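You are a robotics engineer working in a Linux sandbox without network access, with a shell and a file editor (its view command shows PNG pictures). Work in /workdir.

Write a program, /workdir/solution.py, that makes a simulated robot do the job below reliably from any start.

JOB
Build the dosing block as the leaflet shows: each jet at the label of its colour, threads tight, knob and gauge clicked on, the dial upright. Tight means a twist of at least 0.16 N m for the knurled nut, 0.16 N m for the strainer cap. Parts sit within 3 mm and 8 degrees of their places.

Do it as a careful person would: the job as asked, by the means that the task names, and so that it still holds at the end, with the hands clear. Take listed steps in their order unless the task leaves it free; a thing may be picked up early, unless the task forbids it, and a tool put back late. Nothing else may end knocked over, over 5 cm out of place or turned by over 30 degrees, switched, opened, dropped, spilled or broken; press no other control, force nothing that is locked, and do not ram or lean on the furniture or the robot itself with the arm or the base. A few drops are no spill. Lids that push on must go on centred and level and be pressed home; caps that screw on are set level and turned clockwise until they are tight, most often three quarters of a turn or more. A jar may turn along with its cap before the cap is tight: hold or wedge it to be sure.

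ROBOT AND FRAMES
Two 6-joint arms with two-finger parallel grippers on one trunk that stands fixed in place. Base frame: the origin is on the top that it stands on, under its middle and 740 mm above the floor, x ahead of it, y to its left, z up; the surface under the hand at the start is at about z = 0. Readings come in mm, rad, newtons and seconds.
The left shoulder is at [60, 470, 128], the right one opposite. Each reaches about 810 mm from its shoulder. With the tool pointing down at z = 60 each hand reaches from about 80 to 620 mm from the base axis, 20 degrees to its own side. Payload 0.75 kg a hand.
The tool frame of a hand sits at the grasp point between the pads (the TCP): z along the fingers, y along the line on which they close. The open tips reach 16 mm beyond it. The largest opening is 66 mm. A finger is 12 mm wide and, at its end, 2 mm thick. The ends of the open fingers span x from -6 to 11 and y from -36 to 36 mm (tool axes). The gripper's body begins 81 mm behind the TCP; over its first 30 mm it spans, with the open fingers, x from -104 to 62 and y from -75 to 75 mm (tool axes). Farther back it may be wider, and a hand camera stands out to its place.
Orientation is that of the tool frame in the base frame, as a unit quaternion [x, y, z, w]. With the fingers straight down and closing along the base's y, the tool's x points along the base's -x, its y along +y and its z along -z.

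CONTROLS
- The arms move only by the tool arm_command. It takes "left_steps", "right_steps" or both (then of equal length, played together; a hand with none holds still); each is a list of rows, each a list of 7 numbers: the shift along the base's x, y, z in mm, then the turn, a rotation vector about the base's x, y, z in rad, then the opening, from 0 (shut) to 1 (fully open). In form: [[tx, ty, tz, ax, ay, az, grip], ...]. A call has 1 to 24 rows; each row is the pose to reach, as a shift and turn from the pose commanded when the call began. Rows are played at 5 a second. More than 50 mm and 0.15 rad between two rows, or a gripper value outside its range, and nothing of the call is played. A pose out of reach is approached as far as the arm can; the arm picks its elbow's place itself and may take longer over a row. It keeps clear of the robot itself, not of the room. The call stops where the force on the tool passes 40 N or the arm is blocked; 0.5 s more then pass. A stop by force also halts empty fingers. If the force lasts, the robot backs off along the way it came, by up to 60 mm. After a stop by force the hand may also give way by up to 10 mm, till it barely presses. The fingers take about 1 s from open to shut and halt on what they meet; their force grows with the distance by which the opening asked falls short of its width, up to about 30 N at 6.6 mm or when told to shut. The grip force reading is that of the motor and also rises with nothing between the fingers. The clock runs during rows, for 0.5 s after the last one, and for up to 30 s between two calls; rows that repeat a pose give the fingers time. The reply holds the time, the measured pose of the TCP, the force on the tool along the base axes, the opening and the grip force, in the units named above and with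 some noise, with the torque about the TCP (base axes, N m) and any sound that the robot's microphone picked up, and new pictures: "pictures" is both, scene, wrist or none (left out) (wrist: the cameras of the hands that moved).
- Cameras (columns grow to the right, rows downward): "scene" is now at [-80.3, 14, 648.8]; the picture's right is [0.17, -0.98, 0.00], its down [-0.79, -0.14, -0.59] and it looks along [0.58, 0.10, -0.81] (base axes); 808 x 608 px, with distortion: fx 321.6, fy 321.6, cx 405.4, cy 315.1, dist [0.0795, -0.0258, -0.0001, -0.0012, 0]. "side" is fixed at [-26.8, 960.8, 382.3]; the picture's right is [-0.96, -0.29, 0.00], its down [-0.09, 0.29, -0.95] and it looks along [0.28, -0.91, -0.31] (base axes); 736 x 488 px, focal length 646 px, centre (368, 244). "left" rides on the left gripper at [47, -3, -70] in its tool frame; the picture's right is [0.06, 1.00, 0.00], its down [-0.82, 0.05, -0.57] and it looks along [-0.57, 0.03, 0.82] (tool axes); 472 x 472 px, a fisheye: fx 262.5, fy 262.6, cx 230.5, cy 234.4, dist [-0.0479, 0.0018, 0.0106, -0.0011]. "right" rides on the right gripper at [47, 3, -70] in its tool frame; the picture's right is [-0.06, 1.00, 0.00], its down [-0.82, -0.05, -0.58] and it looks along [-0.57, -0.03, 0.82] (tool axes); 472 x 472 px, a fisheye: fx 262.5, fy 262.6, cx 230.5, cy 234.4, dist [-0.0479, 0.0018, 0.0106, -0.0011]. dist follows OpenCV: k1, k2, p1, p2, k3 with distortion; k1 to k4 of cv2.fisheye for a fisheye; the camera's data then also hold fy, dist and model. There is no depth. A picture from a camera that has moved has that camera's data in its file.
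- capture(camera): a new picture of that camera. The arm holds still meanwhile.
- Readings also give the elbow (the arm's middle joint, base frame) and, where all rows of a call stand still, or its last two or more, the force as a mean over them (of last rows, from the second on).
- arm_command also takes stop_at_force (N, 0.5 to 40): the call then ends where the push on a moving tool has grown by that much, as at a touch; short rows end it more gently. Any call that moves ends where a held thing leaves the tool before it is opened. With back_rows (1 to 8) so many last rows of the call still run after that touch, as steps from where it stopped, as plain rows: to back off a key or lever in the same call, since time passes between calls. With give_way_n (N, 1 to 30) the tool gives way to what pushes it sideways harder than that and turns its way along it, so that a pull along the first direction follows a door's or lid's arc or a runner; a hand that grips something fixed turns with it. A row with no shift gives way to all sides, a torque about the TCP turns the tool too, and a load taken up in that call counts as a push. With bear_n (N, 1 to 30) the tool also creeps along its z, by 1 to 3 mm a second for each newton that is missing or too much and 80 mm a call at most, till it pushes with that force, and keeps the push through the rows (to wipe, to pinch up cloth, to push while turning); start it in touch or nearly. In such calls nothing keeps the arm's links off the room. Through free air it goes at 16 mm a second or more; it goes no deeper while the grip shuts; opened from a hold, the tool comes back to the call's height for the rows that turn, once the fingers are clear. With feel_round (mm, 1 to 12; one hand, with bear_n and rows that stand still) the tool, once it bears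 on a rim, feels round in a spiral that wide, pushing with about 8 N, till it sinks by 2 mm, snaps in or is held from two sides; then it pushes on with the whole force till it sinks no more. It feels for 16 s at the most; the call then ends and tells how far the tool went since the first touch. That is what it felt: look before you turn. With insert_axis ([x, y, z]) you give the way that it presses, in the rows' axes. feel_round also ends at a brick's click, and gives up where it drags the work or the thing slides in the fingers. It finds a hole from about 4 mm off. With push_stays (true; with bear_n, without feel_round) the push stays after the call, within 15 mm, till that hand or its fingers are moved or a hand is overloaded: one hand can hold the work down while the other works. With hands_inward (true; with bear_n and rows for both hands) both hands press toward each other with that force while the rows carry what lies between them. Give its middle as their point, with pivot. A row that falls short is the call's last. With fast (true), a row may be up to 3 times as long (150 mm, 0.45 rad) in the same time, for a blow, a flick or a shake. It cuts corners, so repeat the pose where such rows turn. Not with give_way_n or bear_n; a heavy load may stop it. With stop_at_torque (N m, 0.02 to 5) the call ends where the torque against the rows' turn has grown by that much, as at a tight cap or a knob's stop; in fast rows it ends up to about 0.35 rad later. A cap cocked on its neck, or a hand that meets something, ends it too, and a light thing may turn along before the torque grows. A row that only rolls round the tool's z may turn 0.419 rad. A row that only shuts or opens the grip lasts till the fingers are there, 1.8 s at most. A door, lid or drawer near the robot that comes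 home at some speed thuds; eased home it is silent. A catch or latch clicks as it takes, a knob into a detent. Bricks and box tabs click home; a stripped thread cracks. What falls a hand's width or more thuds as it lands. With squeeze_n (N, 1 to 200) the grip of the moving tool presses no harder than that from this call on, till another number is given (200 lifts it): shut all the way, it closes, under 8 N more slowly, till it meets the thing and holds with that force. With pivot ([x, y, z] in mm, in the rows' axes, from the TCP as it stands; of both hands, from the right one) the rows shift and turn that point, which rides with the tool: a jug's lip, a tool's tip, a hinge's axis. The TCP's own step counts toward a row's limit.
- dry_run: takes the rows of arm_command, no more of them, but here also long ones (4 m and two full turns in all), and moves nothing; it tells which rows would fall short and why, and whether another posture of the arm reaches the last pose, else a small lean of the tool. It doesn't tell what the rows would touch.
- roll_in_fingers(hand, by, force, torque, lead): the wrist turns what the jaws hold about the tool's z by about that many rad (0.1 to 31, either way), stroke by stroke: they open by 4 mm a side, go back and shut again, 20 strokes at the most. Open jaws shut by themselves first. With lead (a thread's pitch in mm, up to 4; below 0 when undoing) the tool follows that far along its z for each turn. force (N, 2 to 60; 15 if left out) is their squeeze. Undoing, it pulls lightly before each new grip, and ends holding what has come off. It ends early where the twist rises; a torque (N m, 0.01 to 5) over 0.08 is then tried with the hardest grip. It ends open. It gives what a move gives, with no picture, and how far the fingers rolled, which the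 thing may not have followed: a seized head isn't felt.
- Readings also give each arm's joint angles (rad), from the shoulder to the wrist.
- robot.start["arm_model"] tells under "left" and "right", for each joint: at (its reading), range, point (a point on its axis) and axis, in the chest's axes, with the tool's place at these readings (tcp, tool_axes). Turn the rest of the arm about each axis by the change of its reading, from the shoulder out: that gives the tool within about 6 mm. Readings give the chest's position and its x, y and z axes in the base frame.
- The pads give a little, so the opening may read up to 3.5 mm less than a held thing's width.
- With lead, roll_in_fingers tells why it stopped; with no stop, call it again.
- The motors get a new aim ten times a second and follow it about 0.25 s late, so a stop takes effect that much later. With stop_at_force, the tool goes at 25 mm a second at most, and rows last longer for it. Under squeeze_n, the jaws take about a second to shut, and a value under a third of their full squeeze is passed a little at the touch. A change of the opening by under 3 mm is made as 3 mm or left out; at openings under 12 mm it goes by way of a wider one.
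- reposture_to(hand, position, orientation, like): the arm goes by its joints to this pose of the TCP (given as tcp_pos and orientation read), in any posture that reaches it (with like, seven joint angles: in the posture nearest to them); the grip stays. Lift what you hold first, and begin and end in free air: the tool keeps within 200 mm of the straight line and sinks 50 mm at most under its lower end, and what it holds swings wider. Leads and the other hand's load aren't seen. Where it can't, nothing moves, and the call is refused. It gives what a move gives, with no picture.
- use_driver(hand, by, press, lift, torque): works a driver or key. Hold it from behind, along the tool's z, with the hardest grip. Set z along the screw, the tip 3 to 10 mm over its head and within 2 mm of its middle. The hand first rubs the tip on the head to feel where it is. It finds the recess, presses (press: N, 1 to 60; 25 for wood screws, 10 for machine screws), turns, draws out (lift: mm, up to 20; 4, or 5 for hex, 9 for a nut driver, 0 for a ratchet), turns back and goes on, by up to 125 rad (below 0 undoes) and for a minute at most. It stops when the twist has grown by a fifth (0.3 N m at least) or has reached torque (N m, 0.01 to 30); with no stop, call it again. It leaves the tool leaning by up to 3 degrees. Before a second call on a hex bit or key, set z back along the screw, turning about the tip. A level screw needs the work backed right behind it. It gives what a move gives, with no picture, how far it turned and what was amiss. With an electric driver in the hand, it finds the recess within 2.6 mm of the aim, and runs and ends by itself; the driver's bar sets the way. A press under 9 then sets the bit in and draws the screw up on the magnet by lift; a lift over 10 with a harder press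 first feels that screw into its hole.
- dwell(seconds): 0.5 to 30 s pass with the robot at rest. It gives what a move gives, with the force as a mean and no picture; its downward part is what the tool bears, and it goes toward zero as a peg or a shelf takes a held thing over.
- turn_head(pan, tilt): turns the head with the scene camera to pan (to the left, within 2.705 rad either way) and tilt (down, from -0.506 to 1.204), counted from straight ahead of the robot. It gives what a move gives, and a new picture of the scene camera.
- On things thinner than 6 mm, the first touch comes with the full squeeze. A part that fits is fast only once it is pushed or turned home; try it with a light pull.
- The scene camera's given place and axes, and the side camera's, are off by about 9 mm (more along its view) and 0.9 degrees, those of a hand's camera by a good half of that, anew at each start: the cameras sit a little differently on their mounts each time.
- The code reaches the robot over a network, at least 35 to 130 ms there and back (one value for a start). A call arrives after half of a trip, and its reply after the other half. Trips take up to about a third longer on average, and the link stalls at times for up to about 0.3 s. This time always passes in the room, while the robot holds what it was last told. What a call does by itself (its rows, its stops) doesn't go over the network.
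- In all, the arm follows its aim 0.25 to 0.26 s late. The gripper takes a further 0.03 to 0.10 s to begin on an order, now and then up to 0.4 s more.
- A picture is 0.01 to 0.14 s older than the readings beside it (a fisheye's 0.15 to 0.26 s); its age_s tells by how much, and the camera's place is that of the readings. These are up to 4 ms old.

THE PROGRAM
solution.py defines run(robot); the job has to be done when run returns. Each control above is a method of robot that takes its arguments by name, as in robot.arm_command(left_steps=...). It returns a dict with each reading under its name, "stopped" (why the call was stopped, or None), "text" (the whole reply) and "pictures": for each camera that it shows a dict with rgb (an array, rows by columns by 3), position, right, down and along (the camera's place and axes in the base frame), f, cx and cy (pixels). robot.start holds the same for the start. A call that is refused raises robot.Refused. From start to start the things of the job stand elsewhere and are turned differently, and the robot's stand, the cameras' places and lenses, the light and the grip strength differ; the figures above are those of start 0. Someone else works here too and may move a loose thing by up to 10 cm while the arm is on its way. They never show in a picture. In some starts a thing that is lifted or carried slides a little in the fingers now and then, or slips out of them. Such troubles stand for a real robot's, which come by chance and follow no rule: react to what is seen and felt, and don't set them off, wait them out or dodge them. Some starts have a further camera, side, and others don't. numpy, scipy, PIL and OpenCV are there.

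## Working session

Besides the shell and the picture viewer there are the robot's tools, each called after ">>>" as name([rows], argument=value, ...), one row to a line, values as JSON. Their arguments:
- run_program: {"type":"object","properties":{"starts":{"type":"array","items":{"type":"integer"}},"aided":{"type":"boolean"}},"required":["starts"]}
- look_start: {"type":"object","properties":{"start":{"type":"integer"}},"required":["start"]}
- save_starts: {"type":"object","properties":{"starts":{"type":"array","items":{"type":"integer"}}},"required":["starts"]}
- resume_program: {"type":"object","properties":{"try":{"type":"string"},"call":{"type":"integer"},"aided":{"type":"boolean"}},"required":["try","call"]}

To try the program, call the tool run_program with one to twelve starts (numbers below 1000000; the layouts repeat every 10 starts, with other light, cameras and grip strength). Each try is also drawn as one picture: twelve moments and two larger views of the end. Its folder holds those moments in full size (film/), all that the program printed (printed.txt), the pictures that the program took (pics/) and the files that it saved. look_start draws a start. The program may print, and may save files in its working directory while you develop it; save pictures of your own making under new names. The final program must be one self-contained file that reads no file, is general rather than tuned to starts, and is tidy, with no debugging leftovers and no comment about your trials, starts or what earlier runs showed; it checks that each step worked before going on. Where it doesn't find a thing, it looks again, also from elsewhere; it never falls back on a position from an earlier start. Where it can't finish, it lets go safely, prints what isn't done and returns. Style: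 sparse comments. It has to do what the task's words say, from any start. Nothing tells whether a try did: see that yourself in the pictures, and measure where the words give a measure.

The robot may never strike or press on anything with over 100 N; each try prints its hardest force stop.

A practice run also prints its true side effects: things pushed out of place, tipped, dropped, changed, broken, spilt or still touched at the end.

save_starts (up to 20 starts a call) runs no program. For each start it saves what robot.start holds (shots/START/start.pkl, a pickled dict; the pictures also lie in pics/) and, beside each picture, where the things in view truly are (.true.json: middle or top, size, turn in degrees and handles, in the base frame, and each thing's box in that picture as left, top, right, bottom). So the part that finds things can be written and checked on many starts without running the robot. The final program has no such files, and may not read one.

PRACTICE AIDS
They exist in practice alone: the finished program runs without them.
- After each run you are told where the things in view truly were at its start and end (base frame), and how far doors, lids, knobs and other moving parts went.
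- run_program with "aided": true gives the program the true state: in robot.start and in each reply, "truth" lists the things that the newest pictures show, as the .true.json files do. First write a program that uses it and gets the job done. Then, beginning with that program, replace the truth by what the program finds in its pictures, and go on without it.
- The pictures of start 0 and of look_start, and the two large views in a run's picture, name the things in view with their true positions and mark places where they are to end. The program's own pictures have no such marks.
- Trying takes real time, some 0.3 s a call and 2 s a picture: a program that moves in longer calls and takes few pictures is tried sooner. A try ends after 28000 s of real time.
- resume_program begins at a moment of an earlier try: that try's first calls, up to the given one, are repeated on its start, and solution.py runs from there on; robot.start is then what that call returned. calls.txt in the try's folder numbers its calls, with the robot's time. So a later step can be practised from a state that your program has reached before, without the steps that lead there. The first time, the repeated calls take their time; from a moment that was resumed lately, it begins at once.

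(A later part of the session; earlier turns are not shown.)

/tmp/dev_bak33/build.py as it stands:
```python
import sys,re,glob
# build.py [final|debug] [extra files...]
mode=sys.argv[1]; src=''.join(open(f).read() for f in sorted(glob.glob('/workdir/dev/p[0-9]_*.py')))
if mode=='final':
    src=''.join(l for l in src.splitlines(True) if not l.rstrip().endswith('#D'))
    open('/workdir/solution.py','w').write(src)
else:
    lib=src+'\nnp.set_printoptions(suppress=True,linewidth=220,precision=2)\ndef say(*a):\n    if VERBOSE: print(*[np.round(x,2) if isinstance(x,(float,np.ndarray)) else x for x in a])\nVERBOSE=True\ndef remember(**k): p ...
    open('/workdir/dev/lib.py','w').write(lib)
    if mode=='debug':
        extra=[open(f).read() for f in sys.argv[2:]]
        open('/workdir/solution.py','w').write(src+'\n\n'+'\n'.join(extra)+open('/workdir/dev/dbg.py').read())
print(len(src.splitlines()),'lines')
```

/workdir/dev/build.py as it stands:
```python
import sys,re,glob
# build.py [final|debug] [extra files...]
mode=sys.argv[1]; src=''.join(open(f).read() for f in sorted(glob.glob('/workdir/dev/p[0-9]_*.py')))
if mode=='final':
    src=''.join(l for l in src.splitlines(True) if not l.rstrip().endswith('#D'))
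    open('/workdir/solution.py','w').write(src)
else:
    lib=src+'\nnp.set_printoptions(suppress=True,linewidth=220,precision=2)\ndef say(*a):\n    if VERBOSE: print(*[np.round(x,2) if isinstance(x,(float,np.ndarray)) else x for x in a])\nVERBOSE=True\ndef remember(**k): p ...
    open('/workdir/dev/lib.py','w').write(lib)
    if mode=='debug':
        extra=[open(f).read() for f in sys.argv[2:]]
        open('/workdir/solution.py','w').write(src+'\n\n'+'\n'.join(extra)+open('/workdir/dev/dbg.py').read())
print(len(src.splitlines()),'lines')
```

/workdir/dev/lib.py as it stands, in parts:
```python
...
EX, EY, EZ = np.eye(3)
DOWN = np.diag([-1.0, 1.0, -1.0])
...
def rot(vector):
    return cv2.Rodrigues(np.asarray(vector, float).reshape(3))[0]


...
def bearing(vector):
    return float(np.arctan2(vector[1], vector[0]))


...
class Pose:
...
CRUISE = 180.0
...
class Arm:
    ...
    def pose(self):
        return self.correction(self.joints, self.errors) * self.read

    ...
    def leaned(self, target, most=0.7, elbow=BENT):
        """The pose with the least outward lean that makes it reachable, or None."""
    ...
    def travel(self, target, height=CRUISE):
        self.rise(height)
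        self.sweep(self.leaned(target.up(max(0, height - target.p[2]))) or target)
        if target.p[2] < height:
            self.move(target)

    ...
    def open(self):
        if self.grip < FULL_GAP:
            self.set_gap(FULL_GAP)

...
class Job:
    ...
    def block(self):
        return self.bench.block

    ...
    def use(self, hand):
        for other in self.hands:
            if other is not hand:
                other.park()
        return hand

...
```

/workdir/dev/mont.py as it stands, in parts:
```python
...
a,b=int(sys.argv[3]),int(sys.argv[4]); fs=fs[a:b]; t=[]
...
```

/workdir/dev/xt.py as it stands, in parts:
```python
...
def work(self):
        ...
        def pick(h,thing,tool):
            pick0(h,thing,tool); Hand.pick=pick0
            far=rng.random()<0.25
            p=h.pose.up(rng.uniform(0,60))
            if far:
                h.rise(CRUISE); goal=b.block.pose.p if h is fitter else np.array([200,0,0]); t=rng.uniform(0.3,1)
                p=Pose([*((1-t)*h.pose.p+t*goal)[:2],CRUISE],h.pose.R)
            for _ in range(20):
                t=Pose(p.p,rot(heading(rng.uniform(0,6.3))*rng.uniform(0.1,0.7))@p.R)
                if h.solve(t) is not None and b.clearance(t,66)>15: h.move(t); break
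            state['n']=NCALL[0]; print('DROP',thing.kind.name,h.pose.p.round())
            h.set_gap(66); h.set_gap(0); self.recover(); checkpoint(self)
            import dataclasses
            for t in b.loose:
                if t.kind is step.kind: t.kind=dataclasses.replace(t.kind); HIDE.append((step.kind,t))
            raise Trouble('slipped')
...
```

```bash
cd /workdir/dev; sed -n 1460,1902p final_56.py
```

```text
    def put_down(self, taker):
        self.rise(CRUISE)
        for _ in range(3):
            goal = self.resting_place(taker)
            self.travel(goal.up(35) * self.load.pose.inv())
            view = self.see_load()
            carried = self.carried
            others = [thing for thing in self.bench.observe(view, goal.p, 60) if apart(thing.middle, goal.p) < 45]
            for thing in others:
                behind = hidden(thing.middle[None], view.pose.p, carried.pose, carried.kind.layers, 4)[0]
                if behind or thing.kind is carried.kind:
                    self.bench.forget(thing)
            if carried.pose.axis @ goal.axis > 0.98 and not any(thing in self.bench.loose for thing in others):
                break
        held = self.load.pose
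        if not self.approach(goal.up(9) * held.inv(), held.p):
            self.lower(goal.up(-9) * held.inv(), held.p, push=max(2.5, 6 - self.drag), stride=1.5)
        if self.carried.lowest > 14:
            self.bench.misses.append(goal.p)
            raise Trouble(f"the {self.load.kind.name} does not come down on the table")
        thing = self.release()
        self.bench.loose.append(thing)


# ---------------------------------------------------------------- the job

WRIST_END, LEAD, THREAD, TIGHT = 2.55, 1.5, 17.0, 0.23
NEAR_VIEWS = ((0.6, 450), (0.8, 290), (0.2, 190), (0.1, 320))  # turn inward and reach, from the shoulder
FAR_VIEWS = ((0.0, 240), (0.0, 450), (0.85, 560), (1.1, 450), (1.3, 330), (1.1, 190))


@dataclass
class Step:
    """A part and its place. Heights are those of its foot, in the block's frame."""
    kind: Kind
    site: np.ndarray
    clear: float       # top of what stands there before it
    entry: float       # where it would land on a rim if it were off centre
    seat: float
    fastening: str = None
    travel: float = 0.0  # how far fastening takes it down

    @property
    def rest(self):
        return self.seat + self.travel

    @property
    def place(self):
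        return Pose([*self.site[:2], self.seat])


def plan(colours):
    rim = PORTS[0][2]
    shoulder = rim + VALVE.height - VALVE.layers[0][2]
    jet_seat = shoulder - JETS["red"].layers[0][2]
    jet_top, pin_top, sieve_seat = jet_seat + JETS["red"].height, SPINDLE[2] + 12, DECK + 5
    sieve_top, tail_top = sieve_seat + STRAINER.height, shoulder + TAIL.height
    return [*(Step(VALVE, port, rim, rim, shoulder - VALVE.height) for port in PORTS),
            *(Step(JETS[colour], port, shoulder, shoulder, jet_seat) for colour, port in zip(colours, PORTS)),
            *(Step(TAIL, port, jet_top, jet_top, shoulder) for port in PORTS),
            *(Step(NUT, port, tail_top, shoulder + TAIL.layers[0][2], rim - 7.6, "screw", 4.8) for port in PORTS),
            Step(STRAINER, STRAINER_PORT, STRAINER_PORT[2], STRAINER_PORT[2], sieve_seat),
            Step(CAP, STRAINER_PORT, sieve_top, sieve_top, STRAINER_PORT[2] - 7.6, "screw", 4.8),
            Step(GAUGE, SOCKET, SOCKET[2], SOCKET[2], SOCKET[2] - 10.2, "click", 1.6),
            Step(KNOB, SPINDLE, pin_top, pin_top, SPINDLE[2] + 0.3, "click", 1.6)]


class Job:
    def __init__(self, robot):
        self.robot = robot
        self.hands = [Hand(robot, "left"), Hand(robot, "right")]
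        self.bench, self.steps = None, []

    @property
    def block(self):
        return self.bench.block

    @property
    def remaining(self):
        return self.steps[len(self.bench.done):]

    def use(self, hand):
        for other in self.hands:
            if other is not hand:
                other.park()
        return hand

    # ------------------------------------------------------------ finding

    def spot_block(self, fresh):
        """The block as the head's camera shows it."""
        if not fresh:
            score, block = find_block(View(self.robot.start["pictures"]["scene"]), np.array([300.0, 0, 0]), 260)
            if score > 0.6:
                return block
        for pan in (0.2, -0.3, 0.6):
            picture = self.robot.turn_head(pan=pan, tilt=1.0)["pictures"]["scene"]
            score, block = find_block(View(picture), np.array([300.0, 0, 0]), 300)
            if score > 0.5:
                return block
        raise Trouble("the dosing block is not to be seen")

    def prepare(self, fresh):
        for hand in self.hands:
            hand.park()
        block = self.spot_block(fresh)
        self.bench, self.steps = Bench(block, self.hands), plan(block.colours)
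        self.hands.sort(key=lambda hand: norm(hand.chain.shoulder - block.pose.p))
        for hand in self.hands:
            hand.bench = self.bench
            calibrate(self.use(hand), block, known=hand is not self.hands[0])
            for turn, reach in NEAR_VIEWS:
                hand.survey(turn, reach)

    def find_block_again(self, hand):
        last = self.block.pose
        for yaw, height in ((0, 240), (1.6, 240), (-1.6, 280)):
            yaw += bearing(last.p - hand.chain.shoulder)
            hand.travel(hand.leaned(Pose(last.p * [1, 1, 0] + height * EZ, rot(yaw * EZ) @ DOWN), 1.0) or hand.pose)
            view = hand.look()
            _, block = find_block(view, last.p, 130, colours=self.block.colours)
            if block is not None:
                self.block.pose = Pose([*block.pose.p[:2], last.p[2]], rot(bearing(block.pose.R[:, 0]) * EZ))
                if self.bench.see_block(view):
                    return
            self.block.pose = last
        raise Trouble("the dosing block is not to be seen")

    def search(self, kind):
        """Looks round more and more widely, and pauses after each look."""
        yield
        visited = []
        for lost, point in self.bench.hints[::-1]:
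            if lost is kind and len(visited) < 3 and all(apart(point, other) > 60 for other in visited):
                visited.append(point)
                hand = min(self.hands, key=lambda hand: norm(hand.chain.shoulder - point))
                for turn in (0, 2.1, -2.1):
                    yield self.use(hand).look_down(point, bearing(point - hand.chain.shoulder) + turn, kind)
        for hand in sorted(self.hands, key=lambda hand: sum(apart(hand.chain.shoulder, point) for point in visited[:1])):
            for turn, reach in NEAR_VIEWS + FAR_VIEWS:
                yield self.use(hand).survey(turn, reach, kind)
        self.bench.misses.clear()
        self.bench.scarce.append(kind)

    def take(self, fitter, step, handed):
        """Finds the step's part and picks it up, or what is in the way of that.
        The more often it has been handed on, the more the fitter is preferred."""
        def effort(hand):
            helper = hand is not fitter
            return hand.effort(thing, helper) + 2 * handed * helper + apart(thing.middle, hand.chain.shoulder) / 250

        def awkwardness(held):
            return min(9, self.spin_for(hand, step, held)[0] / 2) if step.kind is GAUGE and hand is fitter else 0

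        tried = []
        for _ in self.search(step.kind):
            while things := [thing for thing in self.bench.loose
                             if thing.kind is step.kind and count_near(tried, thing) < 1 + (thing.merit > 0.6)]:
                thing = max(things, key=lambda thing: thing.merit)
                hand = sorted(self.hands, key=effort)[count_near(tried, thing)]
                tried.append(thing.middle)
                found = hand.grasp_for(thing)[1] and self.use(hand).inspect(thing, awkwardness)
                if other := found and self.bench.in_the_way(*found):
                    found = hand.inspect(other) or hand.inspect(found[0], awkwardness)
                if found:
                    return hand.pick(*found)
                if thing.merit > 0.7:
                    self.bench.hints.append((step.kind, thing.middle))
        raise Trouble(f"no {step.kind.name} is to be found within reach")

    def fetch(self, fitter, step):
        """Gets the step's part upright into the fitter's fingers."""
        for handed in range(7):
            for hand in self.hands:
                if hand is fitter and hand.load and hand.load.kind is step.kind and askew(hand.load.pose) < 0.2:
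                    return
                if hand.load:
                    hand.put_down(fitter)
            self.take(fitter, step, handed)
        raise Trouble(f"the {step.kind.name} cannot be gripped upright")

    # ------------------------------------------------------------ fitting

    def tool_for(self, step, held, height, spin):
        """The tool's pose with the part's foot at that height over its place."""
        tops = [pose(done.kind.height * EZ) for done, pose in self.bench.done if done.site is step.site]
        middle = (tops[-1] + step.site) / 2 if tops and not step.fastening else step.site
        return self.block.pose * Pose([middle[0], middle[1], height], rot(spin * EZ)) * held.inv()

    def spin_for(self, hand, step, held):
        """The cost and the angle of the part's turn with which the camera sees the block best."""
        options = []
        for spin in [0.0] if step.kind is GAUGE else SPINS:
            tool = self.tool_for(step, held, step.seat, spin)
            joints = hand.solve(tool, STRAIGHT)
            if joints is not None:
                eye = self.block.pose.inv()(tool(hand.mount.p))
                cost = norm(eye[:2] * [0.6, 1]) / 40 + max(0, abs(joints[5]) - 2.2)
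                cost += 0.4 * max(0, 6 - self.bench.clearance(tool.up(3), step.kind.width + 10))
                options.append((cost + (step.fastening == "screw") * max(0, joints[5] - 0.8), spin))
        return cheapest(options)

    def fitter_for(self, step):
        point = self.block.pose([*step.site[:2], step.seat + step.kind.tips + TIP])
        for elbow, hand in itertools.product((TAUT, STRAIGHT), self.hands):
            if hand.solve(Pose(point, rot(bearing(point - hand.chain.shoulder) * EZ) @ DOWN), elbow) is not None:
                return hand
        raise Trouble("the block is out of reach")

    def foot(self, hand):
        """The height of the held part's foot on the block."""
        return self.block.pose.inv()(hand.pose(hand.load.pose.p))[2]

    def hover_for(self, hand, step):
        """The angle of the held part's turn, and the tool's pose with the part over its place."""
        spin = self.spin_for(hand, step, hand.load.pose)[1]
        if spin is None:
            hand.put_down(hand)
            raise Trouble(f"the {step.kind.name} has to be gripped another way")
        return spin, self.tool_for(step, hand.load.pose, step.clear + 22, spin)

    def insert(self, hand, step):
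        """Sets the held part into its place, and keeps hold of it."""
        spin, hover = self.hover_for(hand, step)
        hand.travel(hover.up(max(0, CRUISE - hover.p[2])))
        if not self.bench.match_block(hand.look(), [hand.carried]):
            self.find_block_again(hand)
            spin, hover = self.hover_for(hand, step)
        hand.travel(hover)
        view = hand.see_load()
        held = hand.load.pose
        if hand.load.score < 0.45 or askew(held) > 0.2:
            hand.put_down(hand)
            raise Trouble(f"the {step.kind.name} has shifted in the fingers")
        if not self.bench.see_block(view, [hand.carried]):
            self.find_block_again(hand)
            raise Trouble("the block has been moved")
        touched = hand.approach(self.tool_for(step, held, step.clear + 3, spin), held.p)
        for height, stride in ((step.entry + 2, 6), (step.entry - 3, 1.5), (step.rest - 6, 3.5)):
            touched = touched or hand.lower(self.tool_for(step, held, height, spin), held.p, stride=stride)
        if touched and hand.holds() and min(step.rest + 3.5, step.entry - 7.5) < self.foot(hand) < step.entry + 4:
            hand.play(np.zeros((4, 6)), bear_n=8, feel_round=3)
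        if not touched or not hand.holds() or self.foot(hand) > step.rest + 3.5:
            raise Trouble(f"the {step.kind.name} did not go into its place")

    def stroke(self, hand, turned, twists):
        """Turns the held part on by one stroke of the wrist. Tells whether it became tight."""
        while hand.joints[5] > 0.2 - WRIST_END:
            angle, free = min(0.9, hand.joints[5] + WRIST_END), np.median(twists)
            late = turned + WRIST_END - hand.joints[5] + angle > THREAD
            feed = -LEAD * angle / (2 * np.pi) + np.clip(0.15 * (hand.force[2] - (2.0 if turned else 5.0)), -0.6, 0.6)
            reply = hand.roll(angle, np.r_[feed * EZ, 0, 0, 0], 0.06 if late else 0.14, stop_at_torque=0.14)
            twists.append(hand.twist)
            nudges = 6 * bool(reply["stopped"])
            while (nudges > 0 or hand.twist > free + 0.1) and hand.joints[5] > -0.25 - WRIST_END:
                before, nudges = hand.twist, nudges - 1
                hand.roll(0.025 if before < free + TIGHT else 0.005)
                if min(before, hand.twist) > free + TIGHT:
                    return True
        return False

    def screw(self, hand, step, turned):
        """Turns the part tight, stroke by stroke. A stroke that jams too early is taken back."""
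        hand.relax()
        twists, part = [], hand.carried.pose
        start = place = Pose(part(step.kind.tips * EZ) + TIP * EZ, self.block.pose.R @ DOWN)
        for _ in range(9):
            hand.set_gap(step.kind.width + 17)
            hand.unwind(WRIST_END, place)
            twists.append(max(0.03, abs(hand.twist)))
            hand.load.pose = hand.pose.inv() * Pose(place(TIP * EZ) - step.kind.tips * EZ, part.R)
            hand.set_gap(0)
            if not hand.holds():
                break
            hand.bear(2.0 if turned else 5.0)
            tight = self.stroke(hand, turned, twists)
            angle = WRIST_END - hand.joints[5]
            if tight and turned + angle > THREAD:
                hand.roll(-0.06)
                return
            if tight:
                hand.roll(-angle, np.r_[LEAD * angle / (2 * np.pi) * EZ, 0, 0, 0])
            else:
                turned += angle
            place = Pose(start.p + np.clip(hand.pose.p - start.p, [-1.5, -1.5, -7], [1.5, 1.5, 0]), start.R)
        if not hand.shift(np.r_[15 * EZ, 0, 0, 0], 2, stop_at_force=10)["stopped"]:
            raise Trouble(f"the {step.kind.name} does not take on its thread")
        print(f"the {step.kind.name} is on its thread, but did not get tight as it should")

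    def press(self, hand, step):
        """Pushes down till the part snaps in, but not much deeper than that takes."""
        start = hand.pose.p[2]
        for _ in range(30):
            if hand.snapped or hand.force[2] > 35 or hand.pose.p[2] < start - step.travel - 3:
                break
            hand.play([[0, 0, -1.5, 0, 0, 0]])

    def click(self, hand, step):
        """Pushes the part home: in the grip, and with the shut fingertips if it still has not clicked."""
        self.press(hand, step)
        hand.release()
        for _ in range(3):
            if not hand.snapped:
                hand.set_gap(0)
                top = self.block.pose([*step.site[:2], step.rest + step.kind.height])
                tool = Pose(top - hand.pose.R @ [PAD, 0, TIP], hand.pose.R)
                if hand.approach(tool.up(4), np.zeros(3)) or hand.lower(tool.up(-6), np.zeros(3), stride=1.5):
                    self.press(hand, step)
                hand.relax()
                hand.move(hand.pose.up(35), 12)

    def seen_in_place(self, hand, step):
        """The part's pose on the block, and whether that is its place. The pose is None if it does not show."""
        seat, pose, points = step.place, None, []
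        below = [thing for thing in self.bench.fitted
                 if thing.kind is not step.kind or apart(thing.middle, self.block.pose(step.site)) > 20]
        hand.open()
        for turn in (0, 1.2, -2.4):
            if turn:
                hand.travel(hand.leaned(Pose(hand.pose.p, rot(turn * EZ) @ hand.pose.R)) or hand.pose, hand.pose.p[2] + 20)
            view = hand.look()
            if not self.bench.see_block(view, [Thing(step.kind, self.block.pose * seat)]) and turn:
                self.find_block_again(hand)
                view = hand.look()
            thing = Thing(step.kind, self.block.pose * seat)
            thing.fit(view, (1.5, 1.5, 3, 0.03, 0.03, 1e-4), (3, 2, 1.5, 1, 0.7), below)
            if thing.score > 0.5:
                pose = self.block.pose.inv() * thing.pose
                points.append(pose.p)
                pose.p = np.median(points, 0)
                if apart(pose.p, seat.p) < 3 and -3 < pose.p[2] - seat.p[2] < 3.7 and pose.tilt < 0.13 and (
                        step.fastening or thing.right_way_round(view)):
                    return pose, True
        return pose, False

    def misplaced(self, step, pose):
        """Notes where to look for a part that does not sit rightly."""
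        self.bench.hints.append((step.kind, self.block.pose(step.site)))
        if pose is not None:
            self.bench.loose.append(Thing(step.kind, self.block.pose * pose, 1.0))
        return Trouble(f"the {step.kind.name} does not sit rightly in its place")

    def tighten(self, hand, step):
        """Screws the part on, and goes on with that if the pictures show it out of its place."""
        for again in range(3):
            self.screw(hand, step, THREAD * bool(again))
            self.bench.done.append((step, step.place))
            hand.release()
            pose, placed = self.seen_in_place(hand, step)
            if placed or pose is None or again == 2:
                break
            self.bench.done.pop()
            part = self.block.pose * Pose([*step.site[:2], pose.p[2]])
            hand.set_gap(step.kind.width + 17)
            hand.approach(Pose(part((step.kind.tips + TIP) * EZ), swing(hand.pose.axis, -EZ) @ hand.pose.R), np.zeros(3))
            hand.load = Thing(step.kind, hand.pose.inv() * part)
        if not placed:
            print(f"the pictures do not confirm the {step.kind.name}'s place")

    def clip_on(self, hand, step):
        """Clicks the part on. If it then sits wrongly, it counts as loose, to be taken off and set anew."""
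        self.bench.done.append((step, step.place))
        self.click(hand, step)
        pose, placed = self.seen_in_place(hand, step)
        placed = placed and (step.kind is not GAUGE or abs(bearing(pose.R[:, 0])) < 0.11)
        if not placed and (pose is not None or not hand.snapped):
            self.bench.done.pop()
            raise self.misplaced(step, pose)
        if not placed:
            print(f"the pictures do not confirm the {step.kind.name}'s place")
        if not hand.snapped:
            print(f"the {step.kind.name} was pressed home, but no click was heard")

    def leave(self, hand, step):
        """Lets go of a part that sits loosely, and checks it."""
        hand.release()
        pose, placed = self.seen_in_place(hand, step)
        if not placed:
            raise self.misplaced(step, pose)
        self.bench.done.append((step, pose))

    def fit_next(self, attempt):
        for step in self.remaining[:1]:
            hand = self.fitter_for(step)
            for other in self.hands:
                other.liking = 1.5 * np.sin(2.2 * attempt)
            if hand.load and attempt % 2 == 0:
                hand.put_down(hand)
            if attempt % 4 == 2:
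                self.find_block_again(self.use(hand))
            self.fetch(hand, step)
            hand.sounds = ""
            self.insert(self.use(hand), step)
            {"screw": self.tighten, "click": self.clip_on, None: self.leave}[step.fastening](hand, step)

    def recover(self):
        """Gets the hands clear of the work, with what they still hold."""
        for hand in self.hands:
            if hand.load:
                hand.set_gap(0)
                if not hand.holds():
                    self.bench.hints.append((hand.load.kind, hand.pose.p))
                    hand.load = None
            if not hand.load and hand.grip == 0:
                hand.set_gap(hand.gap + 12)
            hand.rise(CRUISE)

    def persist(self, action, tries):
        for attempt in range(tries):
            try:
                if attempt:
                    self.recover()
                return action(attempt)
            except Exception as trouble:
                print(f"attempt {attempt + 1}: {trouble}")
            if any(hand.stretched for hand in self.hands):
                break
        raise Trouble("gave up")

    def withdraw(self, _):
        self.recover()
        for hand in self.hands:
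            if hand.load:
                self.use(hand).put_down(hand)
        for hand in self.hands:
            hand.park()

    def work(self):
        try:
            self.persist(self.prepare, 4)
            while self.remaining:
                self.persist(self.fit_next, 12)
        except Trouble:
            print("not done:", ", ".join(step.kind.name for step in self.remaining) if self.bench else "everything")
        try:
            self.persist(self.withdraw, 4)
        except Trouble:
            print("the hands could not be withdrawn")


def run(robot):
    Job(robot).work()
```

```bash
cd /workdir/dev; export OMP_NUM_THREADS=1 OPENBLAS_NUM_THREADS=1
cat > xn2.py <<'E'
NAMES=lambda rng:[str(n) for n in rng.permutation(['red','green','blue','nut','valve','tail','knob','cap'])][:5]
E
python - <<'E'
s=open('xt.py').read()
s=s.replace("far=rng.random()<0.25","far=True")
s=s.replace("goal=b.block.pose.p if h is fitter else np.array([200,0,0]); t=rng.uniform(0.3,1)","goal=b.block.pose([rng.uniform(-70,70),rng.uniform(-25,15),0]); t=1")
s=s.replace("p=Pose([*((1-t)*h.pose.p+t*goal)[:2],CRUISE],h.pose.R)","p=Pose([*goal[:2],rng.uniform(95,120)],rot(bearing(goal-h.chain.shoulder)*EZ)@DOWN); self.use(h).travel(h.leaned(p) or h.pose)")
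s=s.replace("rng.uniform(0.1,0.7)","rng.uniform(0.05,0.4)")
open('xt2.py','w').write(s)
E
python build.py debug xn2.py xt2.py; cat dbg.py | head -60
```

```text
1937 lines


# ---- debugging
import pickle, time, traceback, zlib
np.set_printoptions(suppress=True, linewidth=220, precision=2)
LOG = []
NCALL = [0]
def say(*a):
    if isinstance(a[0], str) and len(a[0]) - len(a[0].lstrip()) > globals().get("LOUD", 0): return
    with open("say.txt", "a") as f: _print(f"[{NCALL[0]}]", *[np.round(x, 2) if isinstance(x, (float, np.ndarray)) else x for x in a], file=f)
import builtins; _print = builtins.print
def print(*a): _print(f"[{NCALL[0]}]", *a); say("PRINT", *a)
class Spy:
    def __init__(s, robot): s._r = robot; s.start = robot.start; s.Refused = robot.Refused; s.keep("start", {}, robot.start)
    def keep(s, name, k, r):
        r2 = dict(r); r2["pictures"] = {n: dict(p, rgb=cv2.imencode(".png", p["rgb"])[1]) for n, p in (r.get("pictures") or {}).items()}
        LOG.append(dict(r2, call=name, args=k, n=NCALL[0]))
    def __getattr__(s, name):
        def f(**k):
            r = getattr(s._r, name)(**k); NCALL[0] += 1; s.keep(name, k, r)
            if r.get("stopped"): say("STOPPED", r["stopped"])
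            if "out of reach" in r.get("text", ""): say("SHORT")
            return r
        return f
def remember(**k): LOG[-1].update({n: copy.deepcopy(v) for n, v in k.items()})
def plain(x):
    if isinstance(x, Pose): return ("Pose", x.p, x.R)
    if isinstance(x, dict): return {k: plain(v) for k, v in x.items()}
    if isinstance(x, (list, tuple)): return [plain(v) for v in x]
    return x
_look = Arm.look
def look(self):
    v = _look(self); remember(side=self.side, cam=v.pose, tool=self.pose, mount=self.mount, gain=self.gain, errors=self.errors); return v
Arm.look = look
class Freezer(pickle.Pickler):
    def persistent_id(s, o):
        if isinstance(o, type) and o.__module__ == Pose.__module__: return ("class", o.__name__)
        if isinstance(o, Kind): return ("kind", o.name)
        if isinstance(o, Step): return ("step", [x is o for x in s.job.steps].index(True), s.job.block.colours)
        if isinstance(o, Spy): return ("robot",)
        if isinstance(o, dict) and "text" in o and "pictures" in o: return ("reply",)
class Thawer(pickle.Unpickler):
    def persistent_load(s, p):
        if p[0] == "class": return globals()[p[1]]
        if p[0] == "kind": return [k for k in KINDS if k.name == p[1]][0]
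        if p[0] == "step":
            s.steps = s.steps or plan(p[2]); return s.steps[p[1]]
        return s.robot if p[0] == "robot" else s.robot.start
def checkpoint(job):
    if not globals().get("SAVE"): return
    with open(f"state_{NCALL[0]}.pkl", "wb") as f:
        p = Freezer(f); p.job = job; p.dump(job)
    say("checkpoint", len(job.bench.done))
def restore(robot, path):
    t = Thawer(open(path, "rb")); t.robot, t.steps = robot, None; job = t.load(); job.steps = t.steps or plan(job.block.colours)
    NCALL[0] = int(path.split("_")[-1][:-4]); return job
_run = run
def run(robot):
    t = time.time()
    try: _run(Spy(robot))
```

>>> run_program(starts=[170,171,172,173,174,175], aided=true)

```text
start 170: the program ran to its end; ended at 762 s after 549 calls; force stops 0; side effects: none; picture: runs/056_start170/film.png
truly, at the start (base frame, mm): dosing block middle [315.0, 106.0, 30.0], turned -166.0 degrees; check valve middle [405.0, 417.0, 17.0], turned -90.0 degrees; green jet middle [330.0, 293.0, 13.0], turned -90.0 degrees; hose tail middle [223.0, 487.0, 22.0], turned 121.0 degrees; check valve middle [405.0, 355.0, 17.0], turned -90.0 degrees; blue jet middle [292.0, 442.0, 13.0], turned 66.0 degrees; hose tail middle [161.0, 328.0, 22.0], turned 124.0 degrees; check valve middle [405.0, 293.0, 17.0], turned -90.0 degrees; red jet middle [318.0, 372.0, 13.0], turned 178.0 degrees; hose tail middle [170.0, 262.0, 22.0], turned 39.0 degrees; mesh strainer middle [330.0, -115.0, 24.0], turned -90.0 degrees; knurled nut middle [405.0, -107.0, 23.0], turned -90.0 degrees; knurled nut middle [405.0, -175.0, 23.0], turned -90.0 degrees; knurled nut middle [405.0, -243.0, 23.0], turned -90.0 degrees; strainer cap middle [337.0,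 -205.0, 26.0], turned -4.0 degrees; flow knob middle [227.0, -142.0, 15.0], turned 34.0 degrees
truly, at the end (base frame, mm): dosing block middle [315.0, 106.0, 30.0], turned -166.0 degrees; check valve middle [405.0, 417.0, 17.0], turned -90.0 degrees; green jet middle [365.0, -24.0, 9.0], turned 114.0 degrees; hose tail middle [223.0, 487.0, 22.0], turned 121.0 degrees; check valve middle [405.0, 355.0, 17.0], turned -90.0 degrees; blue jet middle [104.0, 181.0, 9.0], turned 76.0 degrees; hose tail middle [128.0, 97.0, 22.0], turned 45.0 degrees; check valve middle [405.0, 293.0, 17.0], turned -90.0 degrees; red jet middle [318.0, 372.0, 13.0], turned 178.0 degrees; hose tail middle [170.0, 262.0, 22.0], turned 39.0 degrees; mesh strainer middle [330.0, -115.0, 24.0], turned -90.0 degrees; knurled nut middle [405.0, -107.0, 23.0], turned -90.0 degrees; knurled nut middle [405.0, -175.0, 23.0], turned -90.0 degrees; knurled nut middle [253.0, 301.0, 23.0], turned 169.0 degrees; strainer cap middle [153.0, -54.0, 22.0], turned -81.0 degrees; flow knob middle [227.0, -142.0, 15.0], turned 34.0 degrees
[78] DROP hose tail [308. 102. 116.]
[83] attempt 1: slipped
[100] RECOVERED tail 22
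[140] DROP strainer cap [274.  93. 105.]
[146] attempt 1: slipped
[164] RECOVERED cap 24
[216] DROP blue jet [310.  96. 101.]
[221] attempt 1: slipped
[237] RECOVERED blue 21
[278] DROP green jet [245. 116. 115.]
[284] attempt 1: slipped
[380] RECOVERED green 102
[418] DROP knurled nut [364. 143. 117.]
[424] attempt 1: slipped
[526] RECOVERED nut 108
[549] calls 549 real 599 cpu 97 sim 762.3

start 171: the program ran to its end; ended at 916 s after 663 calls; force stops 0; side effects: none; picture: runs/056_start171/film.png
truly, at the start (base frame, mm): dosing block middle [376.0, 101.0, 30.0], turned -95.0 degrees; check valve middle [405.0, 417.0, 17.0], turned -90.0 degrees; green jet middle [330.0, 293.0, 13.0], turned -90.0 degrees; hose tail middle [237.0, 403.0, 26.0], turned -178.0 degrees; check valve middle [405.0, 355.0, 17.0], turned -90.0 degrees; blue jet middle [305.0, 441.0, 13.0], turned -155.0 degrees; hose tail middle [283.0, 337.0, 26.0], turned 102.0 degrees; check valve middle [405.0, 293.0, 17.0], turned -90.0 degrees; red jet middle [282.0, 381.0, 13.0], turned 159.0 degrees; hose tail middle [225.0, 318.0, 26.0], turned 86.0 degrees; mesh strainer middle [330.0, -115.0, 24.0], turned -90.0 degrees; knurled nut middle [405.0, -107.0, 23.0], turned -90.0 degrees; knurled nut middle [405.0, -175.0, 23.0], turned -90.0 degrees; knurled nut middle [405.0, -243.0, 23.0], turned -90.0 degrees; strainer cap middle [339.0, -180.0, 26.0], turned -19.0 degrees; flow knob middle [185.0, -113.0, 11.0], turned 101.0 degrees
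truly, at the end (base frame, mm): dosing block middle [375.0, 102.0, 30.0], turned -95.0 degrees; check valve middle [187.0, 120.0, 13.0], turned 177.0 degrees; green jet middle [330.0, 293.0, 13.0], turned -90.0 degrees; hose tail middle [237.0, 403.0, 26.0], turned -178.0 degrees; check valve middle [405.0, 355.0, 17.0], turned -90.0 degrees; blue jet middle [305.0, 441.0, 13.0], turned -155.0 degrees; hose tail middle [283.0, 337.0, 26.0], turned 102.0 degrees; check valve middle [405.0, 293.0, 17.0], turned -90.0 degrees; red jet middle [225.0, 47.0, 9.0], turned 5.0 degrees; hose tail middle [225.0, 318.0, 26.0], turned 86.0 degrees; mesh strainer middle [330.0, -115.0, 24.0], turned -90.0 degrees; knurled nut middle [405.0, -107.0, 23.0], turned -90.0 degrees; knurled nut middle [405.0, -175.0, 23.0], turned -90.0 degrees; knurled nut middle [175.0, -21.0, 19.0], turned -28.0 degrees; strainer cap middle [238.0, 183.0, 22.0], turned 170.0 degrees; flow knob middle [126.0, -108.0, 11.0], turned -127.0 degrees
[72] DROP red jet [351.  80. 110.]
[77] attempt 1: slipped
[138] RECOVERED red 66
[181] DROP strainer cap [361. 135. 111.]
[187] attempt 1: slipped
[211] attempt 2: the fingers did not close cleanly on the strainer cap
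[232] attempt 3: the fingers did not close cleanly on the strainer cap
[250] attempt 4: the fingers did not close cleanly on the strainer cap
[267] attempt 5: the fingers did not close cleanly on the strainer cap
[267] LOST cap
[288] DROP check valve [373. 123. 107.]
[293] attempt 1: slipped
[315] attempt 2: the fingers did not close cleanly on the check valve
[379] RECOVERED valve 91
[422] DROP knurled nut [383.  92. 122.]
[428] attempt 1: slipped
[539] RECOVERED nut 117
[583] DROP flow knob [ 180. -117.  182.]
[587] attempt 1: slipped
[639] RECOVERED knob 56
[663] calls 663 real 734 cpu 131 sim 915.7

start 172: the program ran to its end; ended at 740 s after 561 calls; force stops 0; side effects: none; picture: runs/056_start172/film.png
truly, at the start (base frame, mm): dosing block middle [307.0, 100.0, 30.0], turned -163.0 degrees; check valve middle [405.0, 417.0, 17.0], turned -90.0 degrees; green jet middle [330.0, 293.0, 13.0], turned -90.0 degrees; hose tail middle [300.0, 398.0, 26.0], turned -173.0 degrees; check valve middle [405.0, 355.0, 17.0], turned -90.0 degrees; blue jet middle [276.0, 487.0, 9.0], turned -107.0 degrees; hose tail middle [182.0, 244.0, 22.0], turned -142.0 degrees; check valve middle [405.0, 293.0, 17.0], turned -90.0 degrees; red jet middle [330.0, 355.0, 13.0], turned -90.0 degrees; hose tail middle [167.0, 348.0, 22.0], turned 13.0 degrees; mesh strainer middle [330.0, -115.0, 24.0], turned -90.0 degrees; knurled nut middle [405.0, -107.0, 23.0], turned -90.0 degrees; knurled nut middle [405.0, -175.0, 23.0], turned -90.0 degrees; knurled nut middle [405.0, -243.0, 23.0], turned -90.0 degrees; strainer cap middle [322.0, -202.0, 26.0], turned -104.0 degrees; flow knob middle [259.0, -155.0, 15.0], turned 25.0 degrees
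truly, at the end (base frame, mm): dosing block middle [307.0, 100.0, 30.0], turned -163.0 degrees; check valve middle [405.0, 417.0, 17.0], turned -90.0 degrees; green jet middle [137.0, 56.0, 9.0], turned -130.0 degrees; hose tail middle [300.0, 398.0, 26.0], turned -173.0 degrees; check valve middle [405.0, 355.0, 17.0], turned -90.0 degrees; blue jet middle [98.0, 127.0, 9.0], turned 88.0 degrees; hose tail middle [182.0, 244.0, 22.0], turned -142.0 degrees; check valve middle [405.0, 293.0, 17.0], turned -90.0 degrees; red jet middle [351.0, -18.0, 9.0], turned -24.0 degrees; hose tail middle [151.0, -66.0, 22.0], turned 155.0 degrees; mesh strainer middle [330.0, -115.0, 24.0], turned -90.0 degrees; knurled nut middle [405.0, -107.0, 23.0], turned -90.0 degrees; knurled nut middle [405.0, -175.0, 23.0], turned -90.0 degrees; knurled nut middle [405.0, -243.0, 23.0], turned -90.0 degrees; strainer cap middle [73.0, 210.0, 22.0], turned -64.0 degrees; flow knob middle [259.0, -155.0, 15.0], turned 25.0 degrees
[78] DROP blue jet [274. 112. 104.]
[83] attempt 1: slipped
[99] RECOVERED blue 21
[167] DROP hose tail [237.  83. 107.]
[172] attempt 1: slipped
[188] RECOVERED tail 21
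[227] DROP red jet [258.  89.  86.]
[232] attempt 1: slipped
[363] RECOVERED red 136
[409] DROP strainer cap [359. 118. 120.]
[415] attempt 1: slipped
[476] RECOVERED cap 67
[513] DROP green jet [242.  97.  88.]
[518] attempt 1: slipped
[533] RECOVERED green 20
[561] calls 561 real 578 cpu 90 sim 740.3

start 173: the program ran to its end; ended at 678 s after 469 calls; force stops 0; side effects: none; picture: runs/056_start173/film.png
truly, at the start (base frame, mm): dosing block middle [357.0, 150.0, 30.0], turned -85.0 degrees; check valve middle [405.0, 467.0, 17.0], turned -90.0 degrees; green jet middle [330.0, 343.0, 13.0], turned -90.0 degrees; hose tail middle [278.0, 457.0, 26.0], turned 103.0 degrees; check valve middle [405.0, 405.0, 17.0], turned -90.0 degrees; blue jet middle [330.0, 467.0, 13.0], turned -90.0 degrees; hose tail middle [176.0, 299.0, 22.0], turned 102.0 degrees; check valve middle [405.0, 343.0, 17.0], turned -90.0 degrees; red jet middle [327.0, 426.0, 13.0], turned -134.0 degrees; hose tail middle [287.0, 356.0, 26.0], turned 25.0 degrees; mesh strainer middle [330.0, -65.0, 24.0], turned -90.0 degrees; knurled nut middle [405.0, -57.0, 23.0], turned -90.0 degrees; knurled nut middle [405.0, -125.0, 23.0], turned -90.0 degrees; knurled nut middle [405.0, -193.0, 23.0], turned -90.0 degrees; strainer cap middle [345.0, -254.0, 22.0], turned 130.0 degrees; flow knob middle [173.0, -22.0, 11.0], turned 9.0 degrees
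truly, at the end (base frame, mm): dosing block middle [357.0, 150.0, 30.0], turned -85.0 degrees; check valve middle [405.0, 467.0, 17.0], turned -90.0 degrees; green jet middle [117.0, -103.0, 9.0], turned -84.0 degrees; hose tail middle [278.0, 457.0, 26.0], turned 103.0 degrees; check valve middle [405.0, 405.0, 17.0], turned -90.0 degrees; blue jet middle [174.0, 250.0, 9.0], turned 128.0 degrees; hose tail middle [125.0, 159.0, 22.0], turned 27.0 degrees; check valve middle [213.0, 168.0, 13.0], turned 153.0 degrees; red jet middle [327.0, 426.0, 13.0], turned -134.0 degrees; hose tail middle [287.0, 356.0, 26.0], turned 25.0 degrees; mesh strainer middle [330.0, -65.0, 24.0], turned -90.0 degrees; knurled nut middle [405.0, -57.0, 23.0], turned -90.0 degrees; knurled nut middle [405.0, -125.0, 23.0], turned -90.0 degrees; knurled nut middle [178.0, 69.0, 19.0], turned -81.0 degrees; strainer cap middle [345.0, -254.0, 22.0], turned 130.0 degrees; flow knob middle [173.0, -22.0, 11.0], turned 9.0 degrees
[69] DROP knurled nut [343. 116. 120.]
[75] attempt 1: slipped
[185] RECOVERED nut 116
[226] DROP check valve [345. 110.  92.]
[232] attempt 1: slipped
[248] RECOVERED valve 22
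[290] DROP hose tail [343. 101. 100.]
[295] attempt 1: slipped
[311] RECOVERED tail 21
[354] DROP blue jet [343. 151. 104.]
[360] attempt 1: slipped
[384] RECOVERED blue 30
[424] DROP green jet [373.  88.  99.]
[429] attempt 1: slipped
[444] RECOVERED green 20
[469] calls 469 real 549 cpu 94 sim 678.2

start 174: the program ran to its end; ended at 907 s after 628 calls; force stops 0; side effects: none; picture: runs/056_start174/film.png
truly, at the start (base frame, mm): dosing block middle [281.0, 112.0, 30.0], turned -3.0 degrees; check valve middle [405.0, 417.0, 17.0], turned -90.0 degrees; green jet middle [330.0, 293.0, 13.0], turned -90.0 degrees; hose tail middle [240.0, 398.0, 26.0], turned -37.0 degrees; check valve middle [405.0, 355.0, 17.0], turned -90.0 degrees; blue jet middle [316.0, 421.0, 13.0], turned -38.0 degrees; hose tail middle [171.0, 253.0, 22.0], turned 124.0 degrees; check valve middle [405.0, 293.0, 17.0], turned -90.0 degrees; red jet middle [299.0, 330.0, 13.0], turned -50.0 degrees; hose tail middle [180.0, 347.0, 22.0], turned 78.0 degrees; mesh strainer middle [330.0, -115.0, 24.0], turned -90.0 degrees; knurled nut middle [405.0, -107.0, 23.0], turned -90.0 degrees; knurled nut middle [405.0, -175.0, 23.0], turned -90.0 degrees; knurled nut middle [405.0, -243.0, 23.0], turned -90.0 degrees; strainer cap middle [345.0, -226.0, 26.0], turned -172.0 degrees; flow knob middle [233.0, -164.0, 15.0], turned -93.0 degrees
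truly, at the end (base frame, mm): dosing block middle [282.0, 116.0, 30.0], turned -5.0 degrees; check valve middle [405.0, 417.0, 17.0], turned -90.0 degrees; green jet middle [93.0, 129.0, 9.0], turned 95.0 degrees; hose tail middle [240.0, 398.0, 26.0], turned -37.0 degrees; check valve middle [405.0, 355.0, 17.0], turned -90.0 degrees; blue jet middle [142.0, -76.0, 9.0], turned 141.0 degrees; hose tail middle [171.0, 253.0, 22.0], turned 124.0 degrees; check valve middle [305.0, -18.0, 13.0], turned 90.0 degrees; red jet middle [299.0, 330.0, 13.0], turned -50.0 degrees; hose tail middle [180.0, 347.0, 22.0], turned 78.0 degrees; mesh strainer middle [330.0, -115.0, 24.0], turned -90.0 degrees; knurled nut middle [405.0, -107.0, 23.0], turned -90.0 degrees; knurled nut middle [405.0, -175.0, 23.0], turned -90.0 degrees; knurled nut middle [405.0, -243.0, 23.0], turned -90.0 degrees; strainer cap middle [321.0, 135.0, 51.0], turned -134.0 degrees; flow knob middle [218.0, -20.0, 11.0], turned 68.0 degrees
[75] DROP flow knob [218.  99.  81.]
[80] attempt 1: slipped
[136] RECOVERED knob 61
[176] DROP blue jet [346. 120.  95.]
[181] attempt 1: slipped
[197] RECOVERED blue 21
[237] DROP strainer cap [332.  92. 109.]
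[243] attempt 1: slipped
[264] attempt 2: the fingers did not close cleanly on the strainer cap
[281] attempt 3: the fingers did not close cleanly on the strainer cap
[295] attempt 4: the fingers did not close cleanly on the strainer cap
[308] attempt 5: the fingers did not close cleanly on the strainer cap
[308] LOST cap
[328] DROP check valve [283. 121. 101.]
[333] attempt 1: slipped
[429] RECOVERED valve 101
[467] DROP green jet [212.  95. 107.]
[472] attempt 1: slipped
[500] attempt 2: the fingers did not close cleanly on the green jet
[601] RECOVERED green 134
[628] calls 628 real 679 cpu 104 sim 907.1

start 175: the program ran to its end; ended at 1130 s after 768 calls; force stops 0; side effects: none; picture: runs/056_start175/film.png
truly, at the start (base frame, mm): dosing block middle [331.0, 98.0, 30.0], turned -173.0 degrees; check valve middle [404.0, 466.0, 17.0], turned -90.0 degrees; green jet middle [328.0, 343.0, 13.0], turned -90.0 degrees; hose tail middle [254.0, 482.0, 26.0], turned 21.0 degrees; check valve middle [404.0, 404.0, 17.0], turned -91.0 degrees; blue jet middle [330.0, 486.0, 13.0], turned -172.0 degrees; hose tail middle [165.0, 349.0, 22.0], turned 52.0 degrees; check valve middle [403.0, 342.0, 17.0], turned -91.0 degrees; red jet middle [292.0, 398.0, 13.0], turned 37.0 degrees; hose tail middle [248.0, 400.0, 26.0], turned -24.0 degrees; mesh strainer middle [330.0, -65.0, 24.0], turned -90.0 degrees; knurled nut middle [405.0, -57.0, 23.0], turned -90.0 degrees; knurled nut middle [405.0, -125.0, 23.0], turned -90.0 degrees; knurled nut middle [405.0, -193.0, 23.0], turned -90.0 degrees; strainer cap middle [289.0, -262.0, 22.0], turned 105.0 degrees; flow knob middle [175.0, -97.0, 11.0], turned 57.0 degrees
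truly, at the end (base frame, mm): dosing block middle [330.0, 98.0, 30.0], turned -173.0 degrees; check valve middle [404.0, 466.0, 17.0], turned -90.0 degrees; green jet middle [142.0, 48.0, 9.0], turned -81.0 degrees; hose tail middle [302.0, 236.0, 22.0], turned 9.0 degrees; check valve middle [403.0, 404.0, 17.0], turned -90.0 degrees; blue jet middle [128.0, 130.0, 9.0], turned 43.0 degrees; hose tail middle [165.0, 349.0, 22.0], turned 52.0 degrees; check valve middle [403.0, 342.0, 17.0], turned -90.0 degrees; red jet middle [154.0, 214.0, 9.0], turned -102.0 degrees; hose tail middle [247.0, 400.0, 26.0], turned -24.0 degrees; mesh strainer middle [330.0, -65.0, 24.0], turned -90.0 degrees; knurled nut middle [405.0, -57.0, 23.0], turned -90.0 degrees; knurled nut middle [405.0, -125.0, 23.0], turned -90.0 degrees; knurled nut middle [405.0, -193.0, 23.0], turned -90.0 degrees; strainer cap middle [53.0, 168.0, 22.0], turned 126.0 degrees; flow knob middle [175.0, -97.0, 11.0], turned 57.0 degrees
[82] DROP green jet [389. 119.  92.]
[87] attempt 1: slipped
[114] attempt 2: the fingers did not close cleanly on the green jet
[206] RECOVERED green 124
[262] DROP blue jet [309. 117.  86.]
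[267] attempt 1: slipped
[357] RECOVERED blue 95
[397] DROP red jet [392. 113. 108.]
[402] attempt 1: slipped
[504] RECOVERED red 107
[543] DROP hose tail [326. 113.  99.]
[548] attempt 1: slipped
[574] attempt 2: the fingers did not close cleanly on the hose tail
[679] RECOVERED tail 136
[719] DROP strainer cap [319.  91. 101.]
[725] attempt 1: slipped
[743] RECOVERED cap 24
[768] calls 768 real 879 cpu 148 sim 1130.2
```

```bash
cd /workdir/dev; cat sy.sh; sh sy.sh 56 171 181 270 200 | head -50; sh sy.sh 56 174 237 310 200 | head -50; cat mont.py
```

```text
awk -v a=$3 -v b=$4 '{n=substr($1,2)+0; if ($1 ~ /^\[[0-9]+\]$/ && n>=a && n<=b) print}' /workdir/runs/0$1_start$2/say.txt | cut -c1-${5:-170}
[181] PRINT DROP strainer cap [361. 135. 111.]
[187] checkpoint 0
[187] PRINT attempt 1: slipped
[193]  observed [('green jet', 326, 289, 11, 1.0, 0.0), ('red jet', 219, 44, 10, 0.96, 0.0), ('check valve', 402, 288, 15, 0.92, 0.0), ('strainer cap', 378, 116, 53, 0.84, 1.6)]
[196]  observed []
[197] seen strainer cap [385.11 134.41  53.04] 86.21 0.59 -18.71
[202] leaned look 0.54 [ 0.25  0.27 -0.86] 53.98
[211] gripped 51.6 [-3.57  1.6  34.06] short 17.15
[211] PRINT attempt 2: the fingers did not close cleanly on the strainer cap
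[217]  observed [('strainer cap', 378, 116, 53, 0.8, 1.6)]
[218] seen strainer cap [385.92 136.62  52.84] 89.07 0.76 -20.28
[232] gripped 46.0 [22.05 -2.14 23.68] short 15.43
[232] PRINT attempt 3: the fingers did not close cleanly on the strainer cap
[237]  observed [('strainer cap', 378, 116, 52, 0.79, 1.6)]
[238] seen strainer cap [386.32 136.22  52.04] 89.8 0.73 -21.26
[250] gripped 51.8 [22.25 -1.61 24.51] short 16.57
[250] PRINT attempt 4: the fingers did not close cleanly on the strainer cap
[256]  observed []
[257] seen strainer cap [385.03 134.38  53.26] 86.25 0.64 -19.06
[267] gripped 45.8 [-16.65   1.23  23.25] short 14.0
[267] PRINT attempt 5: the fingers did not close cleanly on the strainer cap
[267] PRINT LOST cap
[237] PRINT DROP strainer cap [332.  92. 109.]
[243] checkpoint 0
[243] PRINT attempt 1: slipped
[249]  observed [('flow knob', 218, -18, 11, 0.93, 0.0), ('strainer cap', 320, 136, 53, 0.99, 1.5)]
[252]  observed [('strainer cap', 319, 135, 53, 0.75, 1.5)]
[253] seen strainer cap [335.74 121.16  52.26] 87.8 0.76 46.72
[258] leaned look 0.63 [ 0.09  0.11 -0.52] 58.03
[264] gripped 52.1 [-8.28  2.47 30.07] short 12.54
[264] PRINT attempt 2: the fingers did not close cleanly on the strainer cap
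[269]  observed [('strainer cap', 320, 135, 52, 0.76, 1.6)]
[270] seen strainer cap [336.22 120.93  51.61] 88.93 0.74 47.86
[281] gripped 45.8 [-18.17   1.7   16.89] short 8.57
[281] PRINT attempt 3: the fingers did not close cleanly on the strainer cap
[286]  observed [('strainer cap', 320, 136, 52, 0.74, 1.5)]
[287] seen strainer cap [336.28 121.17  51.67] 88.61 0.75 47.49
[295] gripped 52.1 [-17.97   1.14  19.64] short 10.96
[295] PRINT attempt 4: the fingers did not close cleanly on the strainer cap
[300]  observed []
[301] seen strainer cap [336.94 120.78  51.22] 89.86 0.77 48.73
[308] gripped 46.0 [-18.02   1.92  18.14] short 10.01
[308] PRINT attempt 5: the fingers did not close cleanly on the strainer cap
[308] PRINT LOST cap
import cv2, numpy as np, glob, sys, os
d=glob.glob(f'/workdir/runs/{int(sys.argv[1]):03d}_start{sys.argv[2]}')[0]+'/pics/'
fs=sorted(glob.glob(d+'*_left.png')+glob.glob(d+'*_right.png'),key=lambda s:int(os.path.basename(s).split('_')[0]))
a,b=int(sys.argv[3]),int(sys.argv[4]); fs=fs[a:b]; t=[]
for f in fs:
    im=cv2.resize(cv2.imread(f)[50:290,110:350],(130,130),interpolation=cv2.INTER_AREA); cv2.putText(im,os.path.basename(f)[:-4].replace('_left','L').replace('_right','R'),(2,12),0,0.42,(0,255,255),1); t.append(im)
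while len(t)%13: t.append(t[0]*0)
cv2.imwrite(sys.argv[5] if len(sys.argv)>5 else '/tmp/a.png',np.vstack([np.hstack(t[i:i+13]) for i in range(0,len(t),13)]))
```

```bash
cd /workdir/dev; ls ../runs/056_start174/pics | head -100 | tr '\n' ' ' | cut -c1-900; python mont.py 56 174 28 54 /tmp/a.png; python mont.py 56 171 24 50 /tmp/b.png; python -c "
import cv2,numpy as np
cv2.imwrite('/tmp/a.png',np.vstack([cv2.imread('/tmp/a.png'),cv2.imread('/tmp/b.png')]))"
```

```text
000_left.json 000_left.png 000_right.json 000_right.png 000_scene.json 000_scene.png 000_side.json 000_side.png 007_left.json 007_left.png 010_left.json 010_left.png 012_left.json 012_left.png 015_left.json 015_left.png 018_left.json 018_left.png 021_left.json 021_left.png 024_left.json 024_left.png 028_left.json 028_left.png 032_left.json 032_left.png 035_left.json 035_left.png 037_left.json 037_left.png 040_left.json 040_left.png 047_right.json 047_right.png 049_right.json 049_right.png 052_right.json 052_right.png 055_right.json 055_right.png 057_right.json 057_right.png 060_right.json 060_right.png 063_right.json 063_right.png 067_right.json 067_right.png 072_right.json 072_right.png 075_right.json 075_right.png 077_right.json 077_right.png 080_right.json 080_right.png 084_right.json 084_right.png 110_left.json 110_left.png 113_left.json 113_left.png 129_left.json 129_left.png 156_le
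```

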